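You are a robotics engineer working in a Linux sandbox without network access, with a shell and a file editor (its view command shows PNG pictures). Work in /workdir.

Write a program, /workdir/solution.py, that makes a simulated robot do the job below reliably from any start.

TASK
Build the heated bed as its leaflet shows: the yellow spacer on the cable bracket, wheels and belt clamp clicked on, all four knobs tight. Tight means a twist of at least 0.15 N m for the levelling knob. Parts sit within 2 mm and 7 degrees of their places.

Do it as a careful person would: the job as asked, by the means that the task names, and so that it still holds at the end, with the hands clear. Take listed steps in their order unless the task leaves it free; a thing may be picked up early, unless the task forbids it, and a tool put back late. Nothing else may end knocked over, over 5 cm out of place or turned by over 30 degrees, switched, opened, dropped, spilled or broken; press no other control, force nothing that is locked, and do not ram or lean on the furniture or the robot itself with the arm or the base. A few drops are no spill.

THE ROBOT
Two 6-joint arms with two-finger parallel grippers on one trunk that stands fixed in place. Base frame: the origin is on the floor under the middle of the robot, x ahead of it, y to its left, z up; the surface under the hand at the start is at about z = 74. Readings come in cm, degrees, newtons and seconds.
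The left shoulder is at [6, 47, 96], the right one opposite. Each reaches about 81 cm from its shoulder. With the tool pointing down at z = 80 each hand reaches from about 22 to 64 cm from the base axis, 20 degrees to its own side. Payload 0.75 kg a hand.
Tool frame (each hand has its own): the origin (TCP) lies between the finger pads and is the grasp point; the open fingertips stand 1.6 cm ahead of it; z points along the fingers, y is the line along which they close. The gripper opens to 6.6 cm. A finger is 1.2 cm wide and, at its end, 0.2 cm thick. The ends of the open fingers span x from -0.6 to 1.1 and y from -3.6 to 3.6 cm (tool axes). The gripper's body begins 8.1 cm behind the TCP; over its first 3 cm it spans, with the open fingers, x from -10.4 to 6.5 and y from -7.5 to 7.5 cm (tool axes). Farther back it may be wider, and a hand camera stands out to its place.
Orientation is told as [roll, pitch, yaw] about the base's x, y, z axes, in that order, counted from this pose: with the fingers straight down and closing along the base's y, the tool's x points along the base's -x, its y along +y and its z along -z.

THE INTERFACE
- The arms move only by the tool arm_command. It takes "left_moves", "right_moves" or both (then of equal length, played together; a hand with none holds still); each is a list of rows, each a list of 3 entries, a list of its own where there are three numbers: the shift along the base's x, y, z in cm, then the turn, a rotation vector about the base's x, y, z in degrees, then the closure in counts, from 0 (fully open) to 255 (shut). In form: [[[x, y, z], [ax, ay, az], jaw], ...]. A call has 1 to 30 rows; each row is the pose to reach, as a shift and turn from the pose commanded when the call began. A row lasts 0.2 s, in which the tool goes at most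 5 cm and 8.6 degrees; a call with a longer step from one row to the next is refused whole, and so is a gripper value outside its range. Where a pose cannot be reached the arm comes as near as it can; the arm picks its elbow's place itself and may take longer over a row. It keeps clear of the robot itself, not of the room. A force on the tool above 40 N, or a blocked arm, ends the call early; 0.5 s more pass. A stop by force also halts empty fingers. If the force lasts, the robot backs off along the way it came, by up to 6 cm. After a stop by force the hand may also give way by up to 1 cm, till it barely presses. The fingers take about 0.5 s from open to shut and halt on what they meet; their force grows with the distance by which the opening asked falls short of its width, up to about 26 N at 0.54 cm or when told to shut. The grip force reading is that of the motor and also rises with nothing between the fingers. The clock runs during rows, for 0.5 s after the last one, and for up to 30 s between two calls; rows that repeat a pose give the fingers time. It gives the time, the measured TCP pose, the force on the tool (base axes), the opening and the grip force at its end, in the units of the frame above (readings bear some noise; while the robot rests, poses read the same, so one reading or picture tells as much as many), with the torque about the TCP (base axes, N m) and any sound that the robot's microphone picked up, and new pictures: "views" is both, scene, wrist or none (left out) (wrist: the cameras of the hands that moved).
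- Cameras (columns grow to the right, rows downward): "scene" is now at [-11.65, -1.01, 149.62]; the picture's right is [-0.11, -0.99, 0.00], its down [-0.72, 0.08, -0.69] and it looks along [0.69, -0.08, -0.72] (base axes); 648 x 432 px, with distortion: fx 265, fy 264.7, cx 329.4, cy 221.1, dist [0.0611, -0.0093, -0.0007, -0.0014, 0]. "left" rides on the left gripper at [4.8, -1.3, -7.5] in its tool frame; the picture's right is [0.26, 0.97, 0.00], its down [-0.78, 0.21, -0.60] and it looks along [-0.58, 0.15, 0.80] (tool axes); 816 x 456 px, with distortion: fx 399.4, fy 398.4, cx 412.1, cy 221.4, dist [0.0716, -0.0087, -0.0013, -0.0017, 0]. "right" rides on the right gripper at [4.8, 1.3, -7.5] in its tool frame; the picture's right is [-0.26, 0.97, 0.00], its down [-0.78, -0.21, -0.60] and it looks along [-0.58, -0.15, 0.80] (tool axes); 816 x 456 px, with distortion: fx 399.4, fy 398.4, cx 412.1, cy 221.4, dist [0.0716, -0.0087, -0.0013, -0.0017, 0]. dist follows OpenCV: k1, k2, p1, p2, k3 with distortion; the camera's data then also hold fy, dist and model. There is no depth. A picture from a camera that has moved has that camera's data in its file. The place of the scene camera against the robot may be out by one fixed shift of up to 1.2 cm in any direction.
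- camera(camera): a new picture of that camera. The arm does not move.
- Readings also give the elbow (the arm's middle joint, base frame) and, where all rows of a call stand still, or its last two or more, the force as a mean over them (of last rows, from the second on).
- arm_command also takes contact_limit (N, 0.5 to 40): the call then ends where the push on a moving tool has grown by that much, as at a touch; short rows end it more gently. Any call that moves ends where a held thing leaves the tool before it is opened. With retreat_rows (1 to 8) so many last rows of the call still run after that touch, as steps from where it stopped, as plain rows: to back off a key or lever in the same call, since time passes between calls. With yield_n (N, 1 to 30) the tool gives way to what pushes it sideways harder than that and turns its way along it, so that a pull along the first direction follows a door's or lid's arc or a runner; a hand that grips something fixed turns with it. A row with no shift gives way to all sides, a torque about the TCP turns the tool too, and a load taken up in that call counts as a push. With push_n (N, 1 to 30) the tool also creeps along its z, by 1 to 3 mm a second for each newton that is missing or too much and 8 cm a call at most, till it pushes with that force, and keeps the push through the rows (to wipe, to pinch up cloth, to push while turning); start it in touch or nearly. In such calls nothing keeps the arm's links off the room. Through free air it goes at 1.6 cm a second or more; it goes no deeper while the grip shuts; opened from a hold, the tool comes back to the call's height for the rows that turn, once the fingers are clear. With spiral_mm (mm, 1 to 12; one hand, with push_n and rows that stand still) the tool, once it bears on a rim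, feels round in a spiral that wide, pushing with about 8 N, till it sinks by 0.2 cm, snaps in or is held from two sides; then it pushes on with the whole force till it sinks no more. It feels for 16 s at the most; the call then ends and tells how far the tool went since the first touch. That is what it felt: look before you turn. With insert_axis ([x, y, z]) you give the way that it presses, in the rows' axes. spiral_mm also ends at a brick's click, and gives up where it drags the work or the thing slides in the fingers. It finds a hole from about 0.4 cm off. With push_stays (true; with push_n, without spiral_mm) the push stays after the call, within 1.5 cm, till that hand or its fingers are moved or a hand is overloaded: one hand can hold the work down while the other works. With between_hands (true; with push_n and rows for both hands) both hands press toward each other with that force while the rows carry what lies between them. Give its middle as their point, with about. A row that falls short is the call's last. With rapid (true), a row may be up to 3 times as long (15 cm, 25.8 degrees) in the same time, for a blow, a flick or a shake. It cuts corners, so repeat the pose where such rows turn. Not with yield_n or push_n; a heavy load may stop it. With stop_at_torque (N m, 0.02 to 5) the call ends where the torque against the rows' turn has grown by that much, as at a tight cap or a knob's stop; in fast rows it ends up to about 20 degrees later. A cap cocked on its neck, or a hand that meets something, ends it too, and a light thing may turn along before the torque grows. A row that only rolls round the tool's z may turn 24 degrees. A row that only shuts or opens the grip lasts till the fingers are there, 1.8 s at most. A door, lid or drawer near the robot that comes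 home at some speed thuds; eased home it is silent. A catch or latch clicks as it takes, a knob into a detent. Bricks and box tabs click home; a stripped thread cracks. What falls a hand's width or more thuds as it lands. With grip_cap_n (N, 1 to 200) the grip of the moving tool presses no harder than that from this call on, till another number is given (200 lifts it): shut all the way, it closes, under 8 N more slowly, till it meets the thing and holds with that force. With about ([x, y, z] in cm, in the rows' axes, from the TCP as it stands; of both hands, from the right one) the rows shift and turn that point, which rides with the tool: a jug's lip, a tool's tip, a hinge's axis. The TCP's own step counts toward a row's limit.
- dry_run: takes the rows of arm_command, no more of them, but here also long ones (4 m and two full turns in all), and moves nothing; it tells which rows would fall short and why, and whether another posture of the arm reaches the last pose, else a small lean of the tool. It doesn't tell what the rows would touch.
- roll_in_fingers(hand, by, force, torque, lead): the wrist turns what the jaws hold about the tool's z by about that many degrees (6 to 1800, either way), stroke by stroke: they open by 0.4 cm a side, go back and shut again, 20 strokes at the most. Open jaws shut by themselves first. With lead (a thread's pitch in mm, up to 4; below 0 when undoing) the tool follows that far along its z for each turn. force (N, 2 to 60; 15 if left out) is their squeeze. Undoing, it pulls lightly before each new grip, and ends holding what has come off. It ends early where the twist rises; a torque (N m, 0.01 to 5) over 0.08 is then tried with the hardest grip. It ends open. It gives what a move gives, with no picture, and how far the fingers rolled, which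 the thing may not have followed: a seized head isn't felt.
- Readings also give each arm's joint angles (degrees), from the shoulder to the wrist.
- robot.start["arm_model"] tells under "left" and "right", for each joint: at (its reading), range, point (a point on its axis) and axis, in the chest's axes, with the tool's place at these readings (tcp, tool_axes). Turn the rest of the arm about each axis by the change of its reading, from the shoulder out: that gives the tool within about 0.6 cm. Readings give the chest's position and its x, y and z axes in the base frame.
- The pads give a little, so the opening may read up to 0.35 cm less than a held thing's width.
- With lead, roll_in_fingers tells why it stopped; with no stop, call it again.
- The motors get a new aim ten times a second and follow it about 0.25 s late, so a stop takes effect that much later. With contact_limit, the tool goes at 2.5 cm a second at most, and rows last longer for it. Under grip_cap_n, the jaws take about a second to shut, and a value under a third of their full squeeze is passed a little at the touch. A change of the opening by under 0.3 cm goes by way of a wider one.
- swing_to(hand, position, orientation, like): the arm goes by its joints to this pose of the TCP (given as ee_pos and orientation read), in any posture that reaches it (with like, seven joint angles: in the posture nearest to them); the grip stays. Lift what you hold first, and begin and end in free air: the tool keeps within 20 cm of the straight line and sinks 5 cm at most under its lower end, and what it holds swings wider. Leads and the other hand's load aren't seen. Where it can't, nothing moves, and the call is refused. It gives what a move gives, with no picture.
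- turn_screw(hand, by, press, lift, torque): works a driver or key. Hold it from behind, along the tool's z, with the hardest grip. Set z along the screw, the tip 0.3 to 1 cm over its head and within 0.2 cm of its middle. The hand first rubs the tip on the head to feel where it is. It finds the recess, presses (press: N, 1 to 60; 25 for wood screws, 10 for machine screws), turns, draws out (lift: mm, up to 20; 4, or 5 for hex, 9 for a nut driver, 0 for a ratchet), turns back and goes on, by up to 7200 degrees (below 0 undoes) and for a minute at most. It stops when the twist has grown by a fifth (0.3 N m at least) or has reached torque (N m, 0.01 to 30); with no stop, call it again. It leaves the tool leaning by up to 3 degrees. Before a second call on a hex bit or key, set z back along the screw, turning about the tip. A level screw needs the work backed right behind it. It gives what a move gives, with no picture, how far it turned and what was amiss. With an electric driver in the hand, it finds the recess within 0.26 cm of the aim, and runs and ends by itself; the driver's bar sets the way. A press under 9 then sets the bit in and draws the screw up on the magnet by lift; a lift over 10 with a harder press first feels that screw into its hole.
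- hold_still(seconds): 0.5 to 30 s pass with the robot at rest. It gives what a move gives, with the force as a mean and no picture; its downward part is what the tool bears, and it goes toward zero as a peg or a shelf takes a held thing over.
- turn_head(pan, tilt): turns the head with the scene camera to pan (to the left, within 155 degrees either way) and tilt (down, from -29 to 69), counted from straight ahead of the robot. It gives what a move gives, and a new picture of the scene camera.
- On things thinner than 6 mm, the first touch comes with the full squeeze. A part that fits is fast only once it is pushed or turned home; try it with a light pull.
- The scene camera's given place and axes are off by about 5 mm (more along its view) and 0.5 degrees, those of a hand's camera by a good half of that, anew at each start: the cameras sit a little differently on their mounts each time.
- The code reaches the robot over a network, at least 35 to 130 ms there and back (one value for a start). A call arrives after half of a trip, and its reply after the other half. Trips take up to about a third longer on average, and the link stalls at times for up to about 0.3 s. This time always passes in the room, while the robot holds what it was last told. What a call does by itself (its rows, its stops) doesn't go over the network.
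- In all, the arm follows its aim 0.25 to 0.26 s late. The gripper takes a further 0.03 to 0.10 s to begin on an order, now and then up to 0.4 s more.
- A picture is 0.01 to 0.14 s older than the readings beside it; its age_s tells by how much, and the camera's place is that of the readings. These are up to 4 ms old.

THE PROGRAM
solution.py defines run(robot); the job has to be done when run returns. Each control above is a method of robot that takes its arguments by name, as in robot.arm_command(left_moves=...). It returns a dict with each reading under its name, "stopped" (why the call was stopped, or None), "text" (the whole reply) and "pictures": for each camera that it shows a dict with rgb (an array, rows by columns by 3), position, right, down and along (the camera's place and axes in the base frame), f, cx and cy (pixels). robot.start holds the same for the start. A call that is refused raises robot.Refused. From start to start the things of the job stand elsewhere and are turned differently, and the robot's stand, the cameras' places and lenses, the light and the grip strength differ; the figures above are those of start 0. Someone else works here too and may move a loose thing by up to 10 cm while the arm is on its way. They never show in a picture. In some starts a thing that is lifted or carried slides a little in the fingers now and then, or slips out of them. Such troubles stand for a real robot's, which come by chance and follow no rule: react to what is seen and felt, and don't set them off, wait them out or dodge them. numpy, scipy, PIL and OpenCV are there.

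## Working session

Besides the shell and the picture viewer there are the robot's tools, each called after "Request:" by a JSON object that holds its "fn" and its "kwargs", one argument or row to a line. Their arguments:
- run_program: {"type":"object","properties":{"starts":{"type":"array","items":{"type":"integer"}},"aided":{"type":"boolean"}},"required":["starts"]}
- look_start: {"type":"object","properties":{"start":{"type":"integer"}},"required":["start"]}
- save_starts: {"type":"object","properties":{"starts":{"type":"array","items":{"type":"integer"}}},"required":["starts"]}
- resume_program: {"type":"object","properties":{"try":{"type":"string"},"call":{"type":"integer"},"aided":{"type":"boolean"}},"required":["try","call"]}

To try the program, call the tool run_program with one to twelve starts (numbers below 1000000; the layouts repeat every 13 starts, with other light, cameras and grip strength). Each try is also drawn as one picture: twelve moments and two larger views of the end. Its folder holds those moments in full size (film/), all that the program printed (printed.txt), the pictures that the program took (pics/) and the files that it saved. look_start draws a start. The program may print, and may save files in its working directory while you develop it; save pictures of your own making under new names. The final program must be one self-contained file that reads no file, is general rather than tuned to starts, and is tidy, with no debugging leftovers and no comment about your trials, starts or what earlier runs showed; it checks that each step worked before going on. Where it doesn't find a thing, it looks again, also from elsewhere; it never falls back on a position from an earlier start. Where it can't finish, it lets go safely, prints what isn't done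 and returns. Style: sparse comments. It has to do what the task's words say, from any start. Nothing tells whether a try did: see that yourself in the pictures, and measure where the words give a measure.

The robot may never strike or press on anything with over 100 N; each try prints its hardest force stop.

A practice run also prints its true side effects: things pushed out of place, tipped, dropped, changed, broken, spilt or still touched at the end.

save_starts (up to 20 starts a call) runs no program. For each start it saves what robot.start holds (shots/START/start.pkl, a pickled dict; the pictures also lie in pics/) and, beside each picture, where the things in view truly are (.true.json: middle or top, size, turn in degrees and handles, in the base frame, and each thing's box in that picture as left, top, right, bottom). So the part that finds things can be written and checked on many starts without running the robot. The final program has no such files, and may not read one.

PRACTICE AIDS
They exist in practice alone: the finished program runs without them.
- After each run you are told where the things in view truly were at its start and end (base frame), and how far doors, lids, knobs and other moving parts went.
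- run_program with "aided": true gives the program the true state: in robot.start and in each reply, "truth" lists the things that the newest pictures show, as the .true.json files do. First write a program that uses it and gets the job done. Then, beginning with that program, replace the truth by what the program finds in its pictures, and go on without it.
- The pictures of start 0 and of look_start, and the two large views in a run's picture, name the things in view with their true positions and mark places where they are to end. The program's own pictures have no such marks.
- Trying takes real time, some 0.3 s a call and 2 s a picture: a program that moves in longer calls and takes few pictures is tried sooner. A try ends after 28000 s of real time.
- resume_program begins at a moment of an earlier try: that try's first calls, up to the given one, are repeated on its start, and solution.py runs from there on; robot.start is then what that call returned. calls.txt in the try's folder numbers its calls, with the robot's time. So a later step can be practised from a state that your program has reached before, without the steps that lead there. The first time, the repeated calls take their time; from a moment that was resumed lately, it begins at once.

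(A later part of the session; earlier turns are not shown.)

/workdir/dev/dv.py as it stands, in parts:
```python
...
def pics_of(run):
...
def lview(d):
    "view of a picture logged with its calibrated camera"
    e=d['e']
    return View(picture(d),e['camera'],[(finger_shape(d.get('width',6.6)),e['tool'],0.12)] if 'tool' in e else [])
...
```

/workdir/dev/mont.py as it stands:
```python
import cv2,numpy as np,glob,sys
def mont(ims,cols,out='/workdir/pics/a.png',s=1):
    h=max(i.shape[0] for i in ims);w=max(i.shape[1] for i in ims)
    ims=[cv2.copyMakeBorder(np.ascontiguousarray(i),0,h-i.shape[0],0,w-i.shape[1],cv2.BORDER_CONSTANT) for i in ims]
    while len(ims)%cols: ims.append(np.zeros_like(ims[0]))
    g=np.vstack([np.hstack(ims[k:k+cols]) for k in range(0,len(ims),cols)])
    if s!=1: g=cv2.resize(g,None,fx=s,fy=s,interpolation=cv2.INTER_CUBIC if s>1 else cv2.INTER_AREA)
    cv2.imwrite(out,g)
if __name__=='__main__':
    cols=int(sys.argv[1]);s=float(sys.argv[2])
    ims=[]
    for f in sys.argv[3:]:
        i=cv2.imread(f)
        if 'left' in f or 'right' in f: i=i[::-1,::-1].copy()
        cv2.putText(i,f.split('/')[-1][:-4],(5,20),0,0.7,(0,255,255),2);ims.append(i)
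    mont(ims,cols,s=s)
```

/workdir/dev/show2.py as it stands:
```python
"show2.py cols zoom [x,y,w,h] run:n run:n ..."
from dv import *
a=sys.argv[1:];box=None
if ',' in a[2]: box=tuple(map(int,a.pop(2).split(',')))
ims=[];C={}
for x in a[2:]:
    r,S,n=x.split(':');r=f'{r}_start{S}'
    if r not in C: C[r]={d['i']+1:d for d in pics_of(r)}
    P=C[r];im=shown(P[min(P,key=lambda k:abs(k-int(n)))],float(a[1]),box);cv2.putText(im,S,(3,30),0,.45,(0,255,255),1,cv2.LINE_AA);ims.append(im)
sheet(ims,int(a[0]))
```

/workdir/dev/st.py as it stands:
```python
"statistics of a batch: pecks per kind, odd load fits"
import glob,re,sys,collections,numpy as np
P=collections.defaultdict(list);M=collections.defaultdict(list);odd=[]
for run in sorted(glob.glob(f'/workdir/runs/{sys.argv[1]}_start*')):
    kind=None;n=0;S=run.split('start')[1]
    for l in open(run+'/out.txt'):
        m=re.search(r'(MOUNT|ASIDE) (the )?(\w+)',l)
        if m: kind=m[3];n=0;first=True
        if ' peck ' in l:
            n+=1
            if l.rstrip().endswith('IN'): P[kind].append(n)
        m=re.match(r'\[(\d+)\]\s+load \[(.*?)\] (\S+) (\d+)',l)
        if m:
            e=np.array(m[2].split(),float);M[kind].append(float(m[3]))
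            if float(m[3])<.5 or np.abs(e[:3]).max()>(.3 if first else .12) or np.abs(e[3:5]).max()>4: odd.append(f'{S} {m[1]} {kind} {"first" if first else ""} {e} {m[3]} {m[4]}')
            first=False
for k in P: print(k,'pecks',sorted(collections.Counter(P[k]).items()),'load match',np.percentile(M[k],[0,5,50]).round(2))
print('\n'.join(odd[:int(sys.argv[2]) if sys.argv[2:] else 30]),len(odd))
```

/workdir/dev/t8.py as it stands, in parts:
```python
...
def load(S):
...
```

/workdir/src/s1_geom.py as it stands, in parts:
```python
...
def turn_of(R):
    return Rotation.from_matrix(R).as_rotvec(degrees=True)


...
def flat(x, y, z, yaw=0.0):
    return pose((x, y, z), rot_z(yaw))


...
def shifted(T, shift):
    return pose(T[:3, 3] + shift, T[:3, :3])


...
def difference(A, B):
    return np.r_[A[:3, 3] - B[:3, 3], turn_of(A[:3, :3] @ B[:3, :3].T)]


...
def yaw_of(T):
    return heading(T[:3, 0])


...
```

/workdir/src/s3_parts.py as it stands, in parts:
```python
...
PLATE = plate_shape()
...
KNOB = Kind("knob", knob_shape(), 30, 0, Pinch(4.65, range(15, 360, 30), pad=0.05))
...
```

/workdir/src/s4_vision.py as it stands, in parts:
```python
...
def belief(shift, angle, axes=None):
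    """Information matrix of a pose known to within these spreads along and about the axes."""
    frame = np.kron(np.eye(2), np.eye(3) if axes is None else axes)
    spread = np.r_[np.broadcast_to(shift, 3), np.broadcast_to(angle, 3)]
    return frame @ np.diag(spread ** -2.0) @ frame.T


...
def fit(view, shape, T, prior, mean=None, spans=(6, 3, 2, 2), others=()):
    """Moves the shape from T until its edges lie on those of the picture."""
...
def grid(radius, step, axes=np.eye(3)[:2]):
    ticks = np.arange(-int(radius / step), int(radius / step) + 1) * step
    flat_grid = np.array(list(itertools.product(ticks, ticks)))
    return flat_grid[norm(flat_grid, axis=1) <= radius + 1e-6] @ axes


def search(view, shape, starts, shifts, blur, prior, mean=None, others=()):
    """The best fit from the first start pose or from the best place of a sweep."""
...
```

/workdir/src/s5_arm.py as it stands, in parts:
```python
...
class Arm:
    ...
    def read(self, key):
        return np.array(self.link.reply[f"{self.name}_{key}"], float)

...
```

```bash
cd /workdir; cp -r src dev/old/src_026; grep -n "TROUBLE" runs/026_start*/out.txt | cut -c1-170; grep -B7 -m2 "TROUBLE" runs/026_start29/out.txt | cut -c1-200; python3 dev/st.py 026 0
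```

```text
runs/026_start28/out.txt:431:[629] TROUBLE the knob is not where it was seen t 1264.0
runs/026_start29/out.txt:187:[218] TROUBLE the fingers missed the orange spacer t 458.2
runs/026_start29/out.txt:448:[559] TROUBLE the knob is not where it was seen t 1079.0
runs/026_start29/out.txt:453:[580] TROUBLE the knob is not where it was seen t 1120.9
runs/026_start29/out.txt:458:[601] TROUBLE the knob is not where it was seen t 1162.4
runs/026_start29/out.txt:463:[624] TROUBLE the knob is not where it was seen t 1207.3
runs/026_start29/out.txt:468:[646] TROUBLE the knob is not where it was seen t 1252.3
runs/026_start29/out.txt:473:[669] TROUBLE the knob is not where it was seen t 1297.6
runs/026_start29/out.txt:478:[692] TROUBLE the knob is not where it was seen t 1346.5
runs/026_start29/out.txt:483:[714] TROUBLE the knob is not where it was seen t 1391.8
runs/026_start33/out.txt:379:[518] TROUBLE the left arm stopped: stopped in row 4 (left hand): the held thing left the tool; the commanded pose is now the measured one t 
runs/026_start36/out.txt:125:[161] TROUBLE orange spacer 2 has not gone all the way down t 323.0
runs/026_start37/out.txt:331:[406] TROUBLE the right arm stopped: stopped in row 4 (right hand): the held thing left the tool; the commanded pose is now the measured one 
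[211] MOUNT orange spacer 2 right lean 0 [ 57.49 -22.92  74.9 ] 6 t 438.6
[214]   track orange spacer [ 1.07 -1.32  0.03  0.34 -0.43  0.  ] 0.88 69
[214]   seen [-0.01 -0.    0.07  0.26 -0.58  0.  ]
[215]    land [-0.08  0.25  0.09 -0.07 -0.07  0.18] 1.4 [ 0.    0.08  0.02 -0.6  -0.03  0.  ]
[216]    land [-0.12  0.14  0.07 -0.28 -0.08  0.19] 1.0 [ 0.    0.11 -0.09 -0.4  -0.12  0.  ]
[217]    land [-0.02  0.02  0.03 -0.63 -0.28  0.21] 0.4 [ 0.    0.04 -0.02  0.   -0.03  0.  ]
[218]   gripped 0.0 tips [ 0.09  0.04 -0.03]
[218] TROUBLE the fingers missed the orange spacer t 458.2
--
[548]   load [-0.04  0.07  0.03 -0.07 -0.19 -0.32] 0.65 0 [0.65, 0.65, 0.6, 0.23, 0.59, 0.34, 0.59, 0.09, 0.56, 0.06]
[549]    land [-0.02 -0.06  0.    0.29 -0.04  0.43] 0.3 [ 0.    0.06 -0.11  0.    0.03  0.  ]
[550]   lowered [ 0.03  0.05  0.13  0.54 -0.17  0.44] [-2.1 -4.7  4. ]
[551]   lowered [ 0.04  0.11  0.14  0.76 -0.22  0.43] [-4.3 -8.5 10. ]
[555]   track knob [ 0.07  0.05  0.11 -0.27 -1.01  0.12] 0.69 142
[557] MOUNT knob 1 left lean 0 [29.32  0.57 75.  ] 2 t 1074.5
[559]   track knob [ 0.11 -0.25  0.07  1.11 -1.48  0.54] 0.33 140
[559] TROUBLE the knob is not where it was seen t 1079.0
bracket pecks [(1, 10), (2, 2)] load match [0.51 0.53 0.64]
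orange pecks [(1, 33), (2, 4)] load match [0.62 0.65 0.72]
yellow pecks [(1, 9), (2, 1), (3, 1), (4, 1)] load match [0.58 0.59 0.73]
carriage pecks [(1, 10), (2, 1), (4, 1)] load match [0.56 0.58 0.65]
wheel pecks [(1, 45), (2, 3)] load match [0.52 0.59 0.76]
belt pecks [(1, 12)] load match [0.51 0.51 0.57]
knob pecks [(1, 40), (2, 4), (3, 1)] load match [0.6  0.65 0.68]
 10
```

```bash
cd /workdir/dev && sed -n 449,456p ../runs/026_start29/out.txt | cut -c1-220; grep -B4 -A3 TROUBLE ../runs/026_start28/out.txt | cut -c1-200; python3 show2.py 2 1 026:29:555 026:29:559 026:29:580 026:28:629
```

```text
[565]   bed [-0.05 -0.07  0.1  -0.59  0.1  -0.07] 0.67 1330
[576] SURVEY kno[ 49.7 -16.3] kno[29.3  0.3] kno[ 28.1 -31. ] missing []
[578] MOUNT knob 1 left lean 0 [29.29  0.35 75.  ] 5 t 1116.7
[580]   track knob [ 0.06 -0.01  0.1   1.28 -1.68  0.4 ] 0.39 140
[580] TROUBLE the knob is not where it was seen t 1120.9
[586]   bed [-0.01 -0.01  0.09 -0.58  0.15  0.02] 0.66 1329
[597] SURVEY kno[ 49.7 -16.3] kno[29.3  0.4] kno[ 28.1 -31. ] missing []
[599] MOUNT knob 1 left lean 0 [29.26  0.37 75.  ] 10 t 1158.2
[627]   bed [-0.09 -0.03  0.1  -0.23  0.14  0.09] 0.69 977
[627]  SEAT knob 2 [ 0.04 -0.07  0.03 -0.36 -0.74 -8.26] 0.75 142 t 1257.1
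[627] MOUNT knob 3 right lean 0 [ 36.65 -32.86  74.7 ] 1 t 1257.1
[629]   track knob [ 1.04  0.47  0.01 -0.63  0.07 -1.7 ] 0.06 141
[629] TROUBLE the knob is not where it was seen t 1264.0
[635]   bed [-0.03  0.03 -0.   -0.29 -0.13 -0.09] 0.72 1440
[643] SURVEY kno[ 43.2 -30.7] kno[ 70.9 -23.4] missing []
[643] MOUNT knob 3 right lean 0 [ 43.16 -30.7   74.7 ] 5 t 1286.5
wrote /workdir/pics/a.png (912, 1632, 3)
```

View /workdir/pics/a.png

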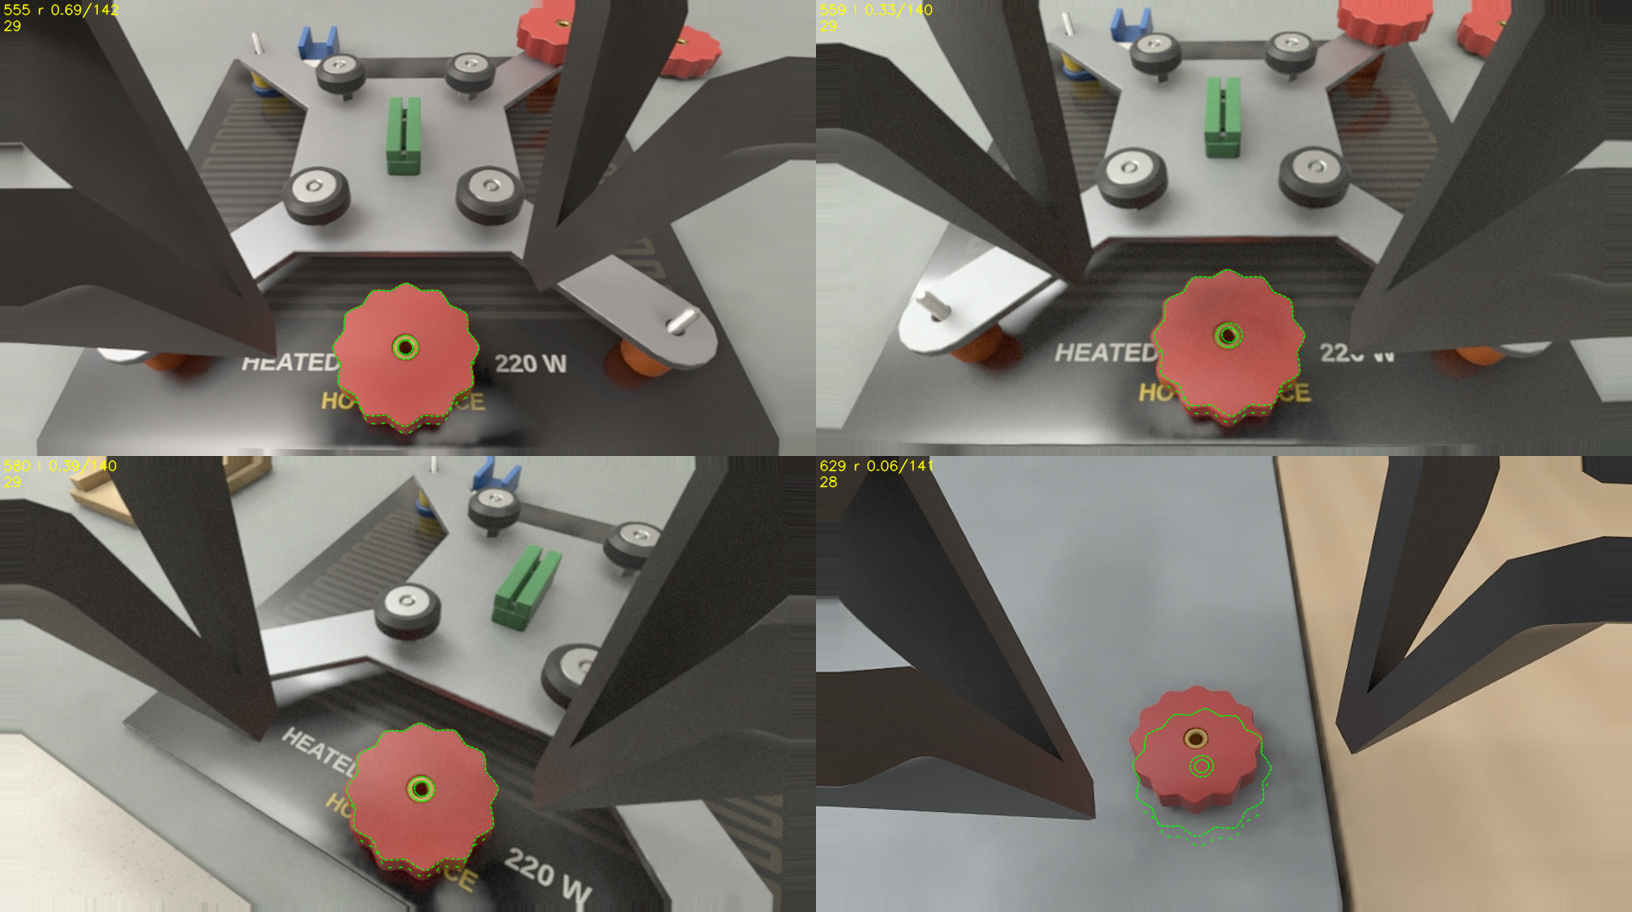

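```bash
cd /workdir/dev && cat > t28.py <<'EOF'
from dv import *
P={d['i']+1:d for d in pics_of('026_start29')}
for n in (555,559,580,601):
    d=P[n];v=lview(d);T=d['e']['fits'][-1][0];T=flat(*T[:2,3],74.3,yaw_of(T));ray=(v.eye-T[:3,3]);ray/=ray[2]
    for dz in (0,.3,.6):
        f=fit(v,KNOB.shape,shifted(T,dz*ray),belief([.3,.3,.2],[.5,.5,2]),None,(2,1.5,1.5));print(n,dz,difference(f.T,T),round(f.match,2))
    bed=flat(38.0,.1,74,-90);f=search(v,PLATE,[bed@flat(0,0,0,a) for a in (0,-1,1)],grid(1,.05),1.5,belief([1,1,.5],[1,1,3]));print('   plate',f.T[:3,3],f.match,turn_of(f.T[:3,:3]@bed[:3,:3].T))
EOF
python3 t28.py; grep -h " seen " ../runs/026_start*/out.txt | sed 's/.*\[ *\([-0-9.]*\) *\([-0-9.]*\) *\([-0-9.]*\) .*/\3/' | sort -n | awk '{a[NR]=$1} END{print NR,a[1],a[int(NR*.05)],a[int(NR*.25)],a[int(NR*.5)],a[int(NR*.75)],a[int(NR*.95)],a[NR-1],a[NR]}'; grep calibration ../runs/026_start29/out.txt | cut -c1-220
```

```text
555 0 [-0.06  -0.004  0.222 -0.212 -0.024 -0.019] 0.81
555 0.3 [-0.061 -0.004  0.226 -0.235 -0.008 -0.025] 0.81
555 0.6 [-0.062 -0.004  0.227 -0.231  0.    -0.042] 0.81
   plate [38.234  0.706 74.014] 0.28904756733893655 [ 0.088 -0.124  0.37 ]
559 0 [-0.185  0.032  0.385 -0.461 -0.04  -0.744] 0.82
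559 0.3 [-0.186  0.033  0.386 -0.423  0.012 -0.719] 0.82
559 0.6 [-0.188  0.032  0.391 -0.48   0.032 -0.744] 0.81
   plate [38.232  0.472 74.113] 0.27468038714722937 [-0.346  0.312  0.191]
580 0 [-0.174 -0.056  0.397 -0.408  0.034 -0.594] 0.82
580 0.3 [-0.175 -0.057  0.4   -0.427  0.032 -0.606] 0.82
580 0.6 [-0.177 -0.058  0.403 -0.447  0.045 -0.603] 0.81
   plate [38.136  0.412 74.125] 0.30829489086435397 [-0.093  0.43   0.376]
601 0 [-0.167 -0.063  0.4   -0.495 -0.042 -0.516] 0.81
601 0.3 [-0.169 -0.063  0.406 -0.489 -0.016 -0.503] 0.81
601 0.6 [-0.168 -0.062  0.403 -0.485  0.001 -0.47 ] 0.81
   plate [38.142  0.416 74.131] 0.3126510043616329 [-0.129  0.45   0.386]
242 -0.25 -0.13 0. 0.08 0.17 0.26 0.39 0.41
[18]  calibration 7 [-0.02 -0.13  0.68  1.69  1.52  3.4  -0.22  0.04  0.46 -0.2  -0.01 -0.05  0.    0.    0.11] [2.6 4.2 2.1 2.4 1.7 3.8 2. ]
[34]  calibration 7 [ 1.5   0.18 -0.04 -1.95 -3.2  -0.08 -0.13  0.12  0.05  0.22 -0.2  -0.01 -0.07  0.14  0.07] [2.5 4.  2.3 2.4 1.7 3.8 2.  1.3 1.7 1.8 2.5 1.7 1.1 1.8]
```

```bash
cd /workdir/dev && grep -B12 -A9 TROUBLE ../runs/026_start33/out.txt | cut -c1-170; echo; grep -B10 -A7 TROUBLE ../runs/026_start37/out.txt | cut -c1-170; echo;  grep -B12 -A8 TROUBLE ../runs/026_start36/out.txt | cut -c1-170
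```

```text
[503]   load [-0.02  0.04  0.05 -0.5   0.05  0.02] 0.62 0 [0.62, 0.62, 0.57, 0.25, 0.57, 0.55, 0.55, 0.1, 0.53, 0.04]
[504]    land [ 0.11 -0.1  -0.03 -0.27 -0.08  0.16] 0.6 [ 0.   -0.03 -0.02  0.   -0.06  0.  ]
[505]   lowered [ 0.21  0.05  0.1   0.07 -0.18  0.14] [-2.8 -7.1  5.8]
[506]   lowered [ 0.23  0.09  0.1   0.2  -0.25  0.14] [-4.4 -9.8 11. ]
[510]   track knob [ 0.03 -0.01  0.1  -0.08 -0.8  -0.15] 0.7 142
[512] MOUNT knob 1 left lean 0 [28.26 -1.91 75.  ] 3 t 924.1
[514]   track knob [ 0.05  0.02  0.09 -0.06 -0.89 -0.05] 0.77 142
[514]   seen [-0.04 -0.01  0.17 -0.28 -0.34 -0.02]
[515]    land [-0.37 -0.01  0.23  0.01 -0.03 -0.67] 2.4 [ 0.    0.36 -0.24 -0.84 -0.29  0.46]
[516]    land [-0.03 -0.03 -0.01  0.07 -0.75 -0.32] 0.5 [ 0.    0.   -0.02  0.    0.08  0.  ]
[517]   gripped 4.47 tips [-0.03 -0.12 -0.05]
[518] STOPPED arm_command stopped in row 4 (left hand): the held thing left the tool; the commanded pose is now the measured one
[518] TROUBLE the left arm stopped: stopped in row 4 (left hand): the held thing left the tool; the commanded pose is now the measured one t 938.4
[524]   bed [ 0.01 -0.03  0.05 -0.21 -0.18 -0.  ] 0.67 1282
[534] SURVEY kno[ 38.9 -27.3] kno[28.1 -2.4] kno[ 56.2 -28.2] kno[ 33.5 -40.7] missing []
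[536] MOUNT knob 1 left lean 0 [28.14 -2.44 75.  ] 5 t 968.4
[538]   track knob [ 0.11  0.14  0.09 -0.18 -0.94  0.02] 0.79 142
[538]   seen [-0.03 -0.    0.15 -0.32 -0.5  -0.01]
[539]    land [-0.17 -0.    0.17  0.44  0.04 -0.19] 1.4 [ 0.    0.21 -0.06 -0.36 -0.28  0.  ]
[540]    land [ 0.07 -0.01 -0.01  0.53 -0.4  -0.16] 0.5 [ 0.   -0.06  0.11  0.   -0.04  0.  ]
[541]   gripped 4.47 tips [ 0.09 -0.11 -0.02]
[544]   load [-0.1  -0.07  0.08  1.03 -0.94 -0.  ] 0.71 0 [0.71, 0.71, 0.65, 0.38, 0.66, 0.18, 0.65, 0.1, 0.64, 0.06]

[394]    land [ 0.03 -0.01 -0.06 -0.28  0.51  0.16] 0.6 [ 0.   -0.18  0.25  0.   -0.19  0.  ]
[395]   peck 1 [ 0.   -0.02  0.05 -0.08  0.42  0.24] [ 0.3 -0.8  2.2] IN
[396]   lowered [ 0.01 -0.   -0.06  0.02  0.31  0.17] [1.9 1.6 5.5]
[401]   bed [ 0.01 -0.01 -0.01 -0.15 -0.04  0.04] 0.7 740
[401] MOUNT knob 2 right lean 0 [ 55.09 -21.95  74.7 ] 2 t 764.6
[403]   track knob [ 0.24  0.03  0.15  0.44 -1.01  0.15] 0.78 142
[403]   seen [-0.04 -0.01  0.22  0.04 -0.26 -0.03]
[404]    land [ 0.02  0.12  0.04 -0.05  0.14  0.03] 0.7 [ 0.   -0.02  0.12  0.    0.01  0.  ]
[405]   gripped 4.46 tips [0.15 0.22 0.05]
[406] STOPPED arm_command stopped in row 4 (right hand): the held thing left the tool; the commanded pose is now the measured one
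[406] TROUBLE the right arm stopped: stopped in row 4 (right hand): the held thing left the tool; the commanded pose is now the measured one t 776.7
[412]   bed [-0.05 -0.07  0.   -0.34  0.22 -0.03] 0.74 1241
[423] SURVEY kno[ 39.1 -31.4] kno[ 55.2 -21.7] kno[ 25.2 -13.3] kno[ 31.  -27.5] missing []
[424] MOUNT knob 2 right lean 0 [ 25.21 -13.25  74.7 ] 2 t 809.6
[426]   track knob [ 0.02 -0.03  0.1   0.18  0.1   0.01] 0.76 142
[426]   seen [-0.01 -0.01  0.12 -0.28  0.25 -0.08]
[427]    land [-0.08 -0.17 -0.2  -0.81  0.26  0.13] 1.7 [ 0.   -0.28 -0.04  0.   -0.14  0.  ]
[428]    land [-0.12  0.01 -0.08 -0.31  0.03 -0.26] 0.8 [ 0.   -0.11  0.    0.   -0.03  0.  ]

[150]    land [-0.1   0.06 -0.27  0.46 -0.09 -0.42] 2.2 [ 0.   -0.22 -0.1   0.    0.02  0.  ]
[151]    land [-0.03 -0.05  0.01  0.33 -0.25 -0.43] 0.8 [ 0.    0.    0.02 -0.15 -0.    0.  ]
[152]   load [ 0.01  0.01 -0.02 -0.32  0.01 -0.  ] 0.7 0 [0.69, 0.7, 0.63, 0.35, 0.65, 0.33, 0.63, 0.23, 0.49, 0.2]
[152]   bed [-0.    0.03  0.02 -0.08  0.07  0.08] 0.78 117
[152]    land [-0.03 -0.08  0.01  0.49 -0.44 -0.5 ] 1.2 [ 0.   -0.01  0.04 -0.19  0.03  0.  ]
[153]    land [-0.01 -0.04 -0.01  0.51 -0.58 -0.4 ] 0.7 [ 0.   -0.03  0.03  0.    0.05  0.  ]
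[154]   peck 1 [ 0.   -0.03  2.86  0.39 -0.74 -0.45] [ 1.7 -1.7  2.7] IN
[155]   lowered [ 0.   -0.04  0.85  0.41 -0.76 -0.47] [ 1.6 -1.7  2.8]
[156]   lowered [-0.01 -0.04  0.1   0.35 -0.84 -0.43] [ 1.1 -0.2  7.8]
[157]   lowered [ 0.01 -0.07  0.09  0.36 -0.84 -0.34] [ 3.6 -2.8 12.2]
[161]   bed [ 0.   -0.03 -0.03  0.    0.13 -0.15] 0.81 124
[161]  SEAT orange spacer 2 [-0.12  0.01  0.49 -0.19 -1.23  0.07] 0.8 58 t 323.0
[161] TROUBLE orange spacer 2 has not gone all the way down t 323.0
[167]   bed [0.   0.04 0.02 0.13 0.17 0.15] 0.63 844
[167]    guess [53.2 22.6 75.5] 0.6186621
[167]    guess [29.2 17.2 75.5] 0.3764531
[167]    guess [ 49.  -15.8  75.5] 0.34716406
[167]    guess [ 79.6 -11.   75.5] 0.34577996
[167]    guess [50.2 10.6 75.5] 0.33199507
[167]    guess [ 58.6 -31.4  75.5] 0.32835084
[167]    guess [ 56.2 -27.8  75.5] 0.32554564
```

```bash
cd /workdir/dev && sed -n 134,175p ../runs/026_start36/out.txt | grep -v "land\|guess" | cut -c1-170; grep -h SEAT ../runs/026_start*/out.txt | grep -v knob | sed 's/.*SEAT \(the \)\?\([a-z]*\)[^[]*\[ *\([-0-9.]*\) *\([-0-9.]*\) *\([-0-9.]*\) .*/\2 \5/' | sort -k1,1 -k2,2n | awk '{a[$1]=a[$1]" "$2} END{for(k in a)print k,a[k]}'; python3 show2.py 2 1 026:36:161 026:36:152
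```

```text
[170]  carriage? [53.2 22.6 75. ] [(0.29, 397), (0.78, 397), (0.22, 371), (0.78, 397)]
[181] SURVEY car[52.4 22.5] yel[ 57.3 -18. ] ora[ 62.6 -12. ] ora[46.6  6.1] ora[ 46.3 -38.2] whe[ 35.9 -25.7] whe[ 29.7 -39.2] whe[ 47.3 -43.4] whe[ 50.5 -33.6] bel[ 70.
[181] MOUNT orange spacer 2 left lean 5 [46.61  6.14 75.2 ] 17 t 369.1
[184]   track orange spacer [ 0.04 -0.02  0.06 -0.18 -0.63 -0.  ] 0.58 46
[184]   seen [-0.06  0.09  0.32 -0.73 -0.61  0.01]
[186]   gripped 1.43 tips [ 0.08 -0.16  0.06]
[189]   load [-0.07 -0.03  0.18 -0.28 -0.67  0.05] 0.76 0 [0.76, 0.75, 0.69, 0.15, 0.71, 0.71, 0.71, 0.1, 0.55, 0.1]
[189]   bed [ 0.   -0.05 -0.02 -0.07  0.09 -0.16] 0.83 202
[191]   load [ 0.01  0.01 -0.03 -0.33 -0.01  0.06] 0.72 0 [0.72, 0.72, 0.65, 0.33, 0.68, 0.59, 0.5, 0.2, 0.63, 0.15]
[191]   bed [-0.    0.01 -0.02 -0.04  0.11 -0.01] 0.83 151
orange  0.1 0.11 0.13 0.13 0.13 0.14 0.15 0.18 0.18 0.19 0.19 0.19 0.19 0.19 0.21 0.21 0.21 0.22 0.22 0.22 0.22 0.24 0.24 0.25 0.26 0.28 0.28 0.29 0.29 0.29 0.29 0.32 0.33 0.34 0.37 0.41 0.49
carriage  0.01 0.01 0.02 0.02 0.02 0.03 0.03 0.03 0.03 0.04 0.04 0.04
yellow  0.03 0.15 0.16 0.2 0.2 0.21 0.22 0.22 0.23 0.26 0.27 0.28
bracket  -0.26 -0.02 0.01 0.02 0.03 0.04 0.05 0.05 0.05 0.06 0.06 0.07
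wrote /workdir/pics/a.png (456, 1632, 3)
```

View /workdir/pics/a.png

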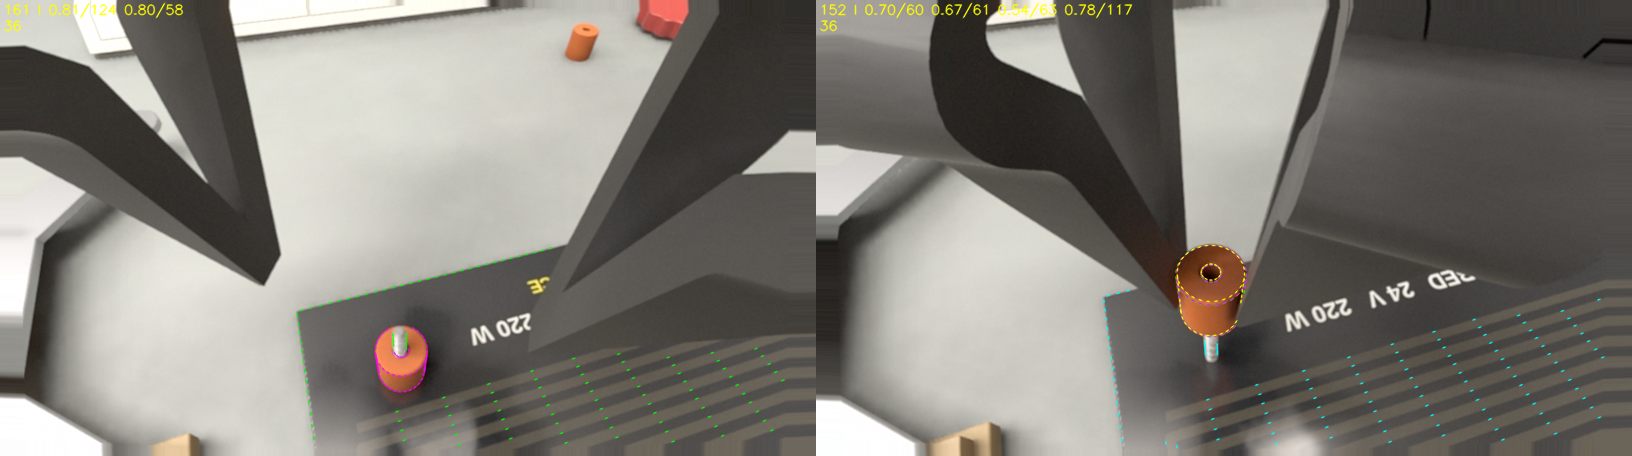

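```bash
cd /workdir/dev && python3 - <<'EOF'
import glob,re,numpy as np
for run in sorted(glob.glob('../runs/026_start*')):
    L=open(run+'/out.txt').read().split('\n');out=[]
    for i,l in enumerate(L):
        if 'twist [' in l:
            t=np.array(re.search(r'twist \[(.*?)\]',l)[1].split(),float);turned=re.search(r'turned (\d+)',L[i-1])[1]
            s=[x for x in L[i+1:i+4] if 'SEAT' in x];z=re.search(r'\[(.*?)\]',s[0][8:])[1].split()[2] if s else '-'
            out.append(f"{turned}:{len(t)-1}x{t[-1]:.2f}/z{z}")
    print(run[-2:],' '.join(out))
EOF
grep -h "twist \[" ../runs/026_start3[01]/out.txt | cut -c1-150
```

```text
26 2172:5x0.27/z0.12 2203:13x0.33/z0.1 2185:6x0.20/z0.14 2187:11x0.30/z0.12 2190:6x0.22/z0.14 2192:4x0.36/z0.19
27 2213:9x0.29/z0.07 2173:5x0.30/z0.07 2175:6x0.31/z0.23 2161:2x0.37/z0.16
28 2212:8x0.30/z0.13 2255:11x0.28/z0.03 2189:8x0.28/z0.1 2174:9x0.36/z0.19
29 2184:6x0.18/z0.01 2186:8x0.31/z0.09
30 2171:5x0.33/z0.15 2211:9x0.27/z0.11 2170:11x0.22/z0.11 2177:3x0.32/z0.17 2188:5x0.29/z0.22
31 2217:5x0.29/z0.1 2171:4x0.32/z0.16 2173:6x0.28/z0.14 2138:7x0.31/z0.18
32 2191:11x0.34/z0.08 2215:11x0.28/z0.05 2215:14x0.17/z- 2251:2x0.49/z0.17 2174:9x0.32/z0.26
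33 2203:11x0.32/z0.08 2170:7x0.30/z0.08 2170:2x0.33/z0.24 2159:2x0.29/z0.24
34 2185:2x0.27/z0.12 2218:7x0.29/z0.12 2187:12x0.28/z0.11 2174:9x0.34/z0.26
35 2208:8x0.30/z0.09 2173:5x0.33/z0.15 2169:3x0.27/z0.12 2141:12x0.29/z0.15
36 2197:9x0.34/z0.14 2171:8x0.32/z0.07 2172:6x0.30/z0.17 2170:2x0.31/z0.11
37 2169:7x0.29/z0.14 2215:6x0.28/z0.04 2163:11x0.14/z0.16 2167:14x0.29/z0.09 2174:7x0.39/z0.23
[504]    twist [0.   0.2  0.22 0.24 0.32 0.33] idle 0.09
[608]    twist [0.   0.11 0.11 0.12 0.13 0.2  0.26 0.24 0.29 0.27] idle 0.1
[687]    twist [0.   0.11 0.14 0.08 0.17 0.26 0.15 0.14 0.01 0.19 0.18 0.22] idle 0.08
[697]    twist [0.   0.26 0.31 0.32] idle 0.08
[808]    twist [0.   0.21 0.18 0.22 0.28 0.29] idle 0.08
[452]    twist [0.   0.21 0.23 0.19 0.28 0.29] idle 0.11
[558]    twist [0.   0.26 0.25 0.27 0.32] idle 0.11
[637]    twist [0.   0.14 0.19 0.26 0.24 0.33 0.28] idle 0.12
[740]    twist [0.   0.14 0.17 0.22 0.24 0.22 0.27 0.31] idle 0.1
```

View /workdir/runs/026_start33/film.png

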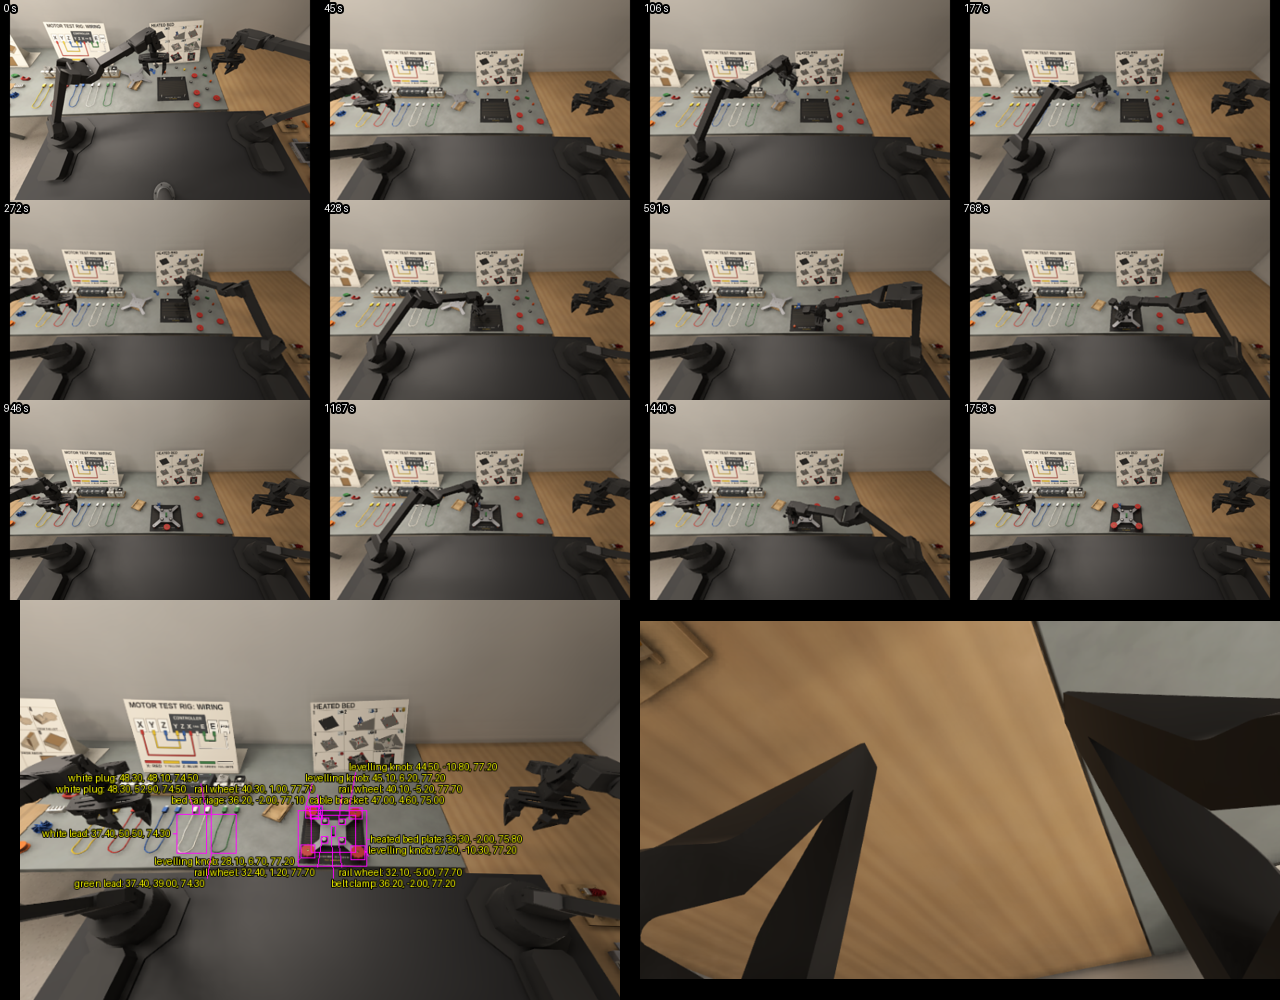

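```bash
cd /workdir/dev && grep -n -B6 -A8 "twist \[.*0.17\] idle" ../runs/026_start32/out.txt | cut -c1-190; grep -h "twist \[" ../runs/026_start{26,28,37}/out.txt | cut -c1-150; cat tw.py
```

```text
553-[752]   turned 2188 False Tz 0.12 tips [ 0.07 -0.15  0.66] 4.46
554-[755]   bed [ 0.08 -0.28 -0.02 -0.71 -0.75  0.44] 0.73 63
555-[755]  SEAT knob 3 [ 0.09 -0.02  0.08  0.12  0.58 -0.98] 0.72 140 t 1570.4
556-[756]    land [-0.06  0.05 -0.04 -0.64 -0.71  0.87] 0.7 [ 0.   -0.08  0.06  0.   -0.01  0.  ]
557-[759] STOPPED arm_command stopped in row 10 (right hand): the torque grew by the amount asked; the commanded pose is now the measured on
558-[759]   turned 2215 True Tz -0.13 tips [-0.1   0.13  0.81] 4.49
559:[773]    twist [0.   0.04 0.14 0.14 0.15 0.15 0.12 0.13 0.15 0.16 0.14 0.17 0.16 0.19 0.17] idle 0.1
560-[774]   turned 2251 False Tz 0.49 tips [-0.08  0.17  0.79] 4.49
561-[776]    twist [0.   0.45 0.49] idle 0.1
562-[780]   bed [-0.2   0.21 -0.08 -0.27 -0.28  0.03] 0.65 437
563-[780]  SEAT knob 3 [  0.    -0.14   0.17  -0.46   0.06 -11.09] 0.76 142 t 1603.0
564-[786] ASIDE knob right lean 25 skew 0 w 4.65 [ 60.63 -10.13  74.7 ] -> [29.2  5.2 74.3] 51 t 1603.0
565-[788]   track knob [ 0.3   0.48  0.11  1.23 -1.23 -0.06] 0.62 143
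566-[788]   seen [-0.19 -0.15  0.3   0.26 -0.21 -0.08]
567-[789]    land [-0.04 -0.13  0.13  0.4   0.23 -0.13] 1.1 [ 0.    0.29 -0.3   0.   -0.12  0.  ]
[384]    twist [0.   0.21 0.19 0.26 0.29 0.27] idle 0.1
[557]    twist [0.   0.1  0.11 0.12 0.14 0.14 0.18 0.2  0.25 0.23 0.28 0.22 0.34 0.33] idle 0.11
[636]    twist [0.   0.15 0.11 0.18 0.08 0.16 0.2 ] idle 0.12
[652]    twist [0.   0.14 0.15 0.17 0.18 0.23 0.21 0.23 0.24 0.26 0.32 0.3 ] idle 0.12
[763]    twist [0.   0.08 0.1  0.1  0.16 0.2  0.22] idle 0.1
[774]    twist [0.   0.26 0.26 0.29 0.36] idle 0.1
[535]    twist [0.   0.12 0.2  0.18 0.18 0.25 0.18 0.29 0.3 ] idle 0.09
[623]    twist [0.   0.08 0.11 0.18 0.19 0.21 0.15 0.2  0.24 0.22 0.28 0.28] idle 0.09
[727]    twist [0.   0.15 0.17 0.22 0.22 0.23 0.23 0.33 0.28] idle 0.09
[860]    twist [0.   0.09 0.09 0.15 0.22 0.23 0.22 0.23 0.31 0.36] idle 0.07
[504]    twist [0.   0.15 0.16 0.16 0.21 0.26 0.27 0.29] idle 0.11
[612]    twist [0.   0.17 0.11 0.18 0.24 0.27 0.28] idle 0.12
[701]    twist [0.   0.16 0.1  0.17 0.12 0.14 0.12 0.13 0.11 0.17 0.1  0.14] idle 0.1
[720]    twist [0.   0.04 0.12 0.09 0.15 0.14 0.17 0.16 0.22 0.15 0.21 0.18 0.23 0.25 0.29] idle 0.1
[820]    twist [0.   0.14 0.18 0.21 0.24 0.24 0.32 0.39] idle 0.12
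from dv import *
run=sys.argv[1];L=pickle.load(open(f'/workdir/runs/{run}/log.pkl','rb'))
for k in range(int(sys.argv[2]),int(sys.argv[3])):
    e=L[k]
    if e['name']!='arm_command': continue
    a='right' if 'right_moves' in e['kw'] else 'left';r=e['r'];m=e['kw'][a+'_moves']
    print(k+1,a[0],len(m),'turn',round(m[-1][1][2],1),m[-1][2],'j5',r[a+'_joint angles'][5:],'yaw',r[a+'_orientation'][2],'pos',r[a+'_ee_pos'],'F',r[a+'_force'],'T',r[a+'_wrist_torque'],r[a+'_width'],r[a+'_gripper_force'],str(r['stopped'])[:20],r.get('heard',''))
```

```bash
cd /workdir/dev && for f in $(grep -l "left the tool" ../runs/0*/out.txt); do echo $f; grep "MOUNT\|ASIDE\|TROUBLE.*left the tool" $f | awk '/left the tool/{print n, last} {n++; last=$0}' | cut -c1-150; done; python3 - <<'EOF'
import pickle
for run,n in (('026_start33',518),('026_start37',406)):
    L=pickle.load(open(f'../runs/{run}/log.pkl','rb'))
    for e in L[n-2:n+1]:
        a='right' if 'right_moves' in e['kw'] else 'left';print(run,e['r'][a+'_ee_pos'],e['r'][a+'_width'],e['r'][a+'_gripper_force'],e['r'].get('heard'),[round(r[0][2],1) for r in e['kw'][a+'_moves']])
EOF
grep -h " load " ../runs/026_start*/out.txt | awk '{for(i=1;i<=NF;i++) if($i ~ /\]$/ && i>2){print $(i+2); break}}' | sort | uniq -c; grep -H " load .*\] 0\.[0-9]* 0\.[247] " ../runs/026_start*/out.txt | cut -c13-130
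```

```text
../runs/025_start22/out.txt
8 [292] MOUNT the carriage left lean 0 [39.69 24.04 76.27] 6 t 467.0
../runs/026_start33/out.txt
18 [512] MOUNT knob 1 left lean 0 [28.26 -1.91 75.  ] 3 t 924.1
../runs/026_start37/out.txt
16 [401] MOUNT knob 2 right lean 0 [ 55.09 -21.95  74.7 ] 2 t 764.6
026_start33 [28.15, -2.11, 76.22] 4.47 21.2 None [0.0, 0.0, 0.0]
026_start33 [28.27, -2.28, 79.45] 0.0 16.4 None [2.2, 3.0, 3.8, 4.5]
026_start33 [28.27, -2.29, 79.44] 1.51 0.0 None [0.0, 0.0, 0.0]
026_start37 [55.33, -21.46, 76.35] 4.46 21.3 None [0.0, 0.0, 0.0]
026_start37 [55.46, -21.32, 79.58] 0.0 16.1 None [2.5, 3.2, 4.0, 4.8]
026_start37 [55.44, -21.42, 79.56] 1.49 0.1 None [0.0, 0.0, 0.0]
      1 -0.2
    428 0
      2 0.2
      2 0.4
start27/out.txt:[125]   load [-0.26 -0.01  0.4  -1.26  2.38  0.33] 0.61 0.4 [0.59, 0.23, 0.4, 0.34, 0.55, 0.15, 0.61, 
start29/out.txt:[135]   load [ 0.04  0.    0.41  0.37  3.7  -0.04] 0.57 0.4 [0.53, 0.27, 0.0, 0.0, 0.56, 0.39, 0.57, 0
start31/out.txt:[351]   load [-0.09  0.08 -0.02 -0.19  0.06 -0.02] 0.51 0.2 [0.46, 0.33, 0.41, 0.27, 0.51, 0.21, 0.43,
start36/out.txt:[269]   load [-0.04 -0.02  0.15 -0.5   3.35  0.08] 0.66 0.2 [0.65, 0.66, 0.61, 0.42, 0.66, 0.2, 0.65, 
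```

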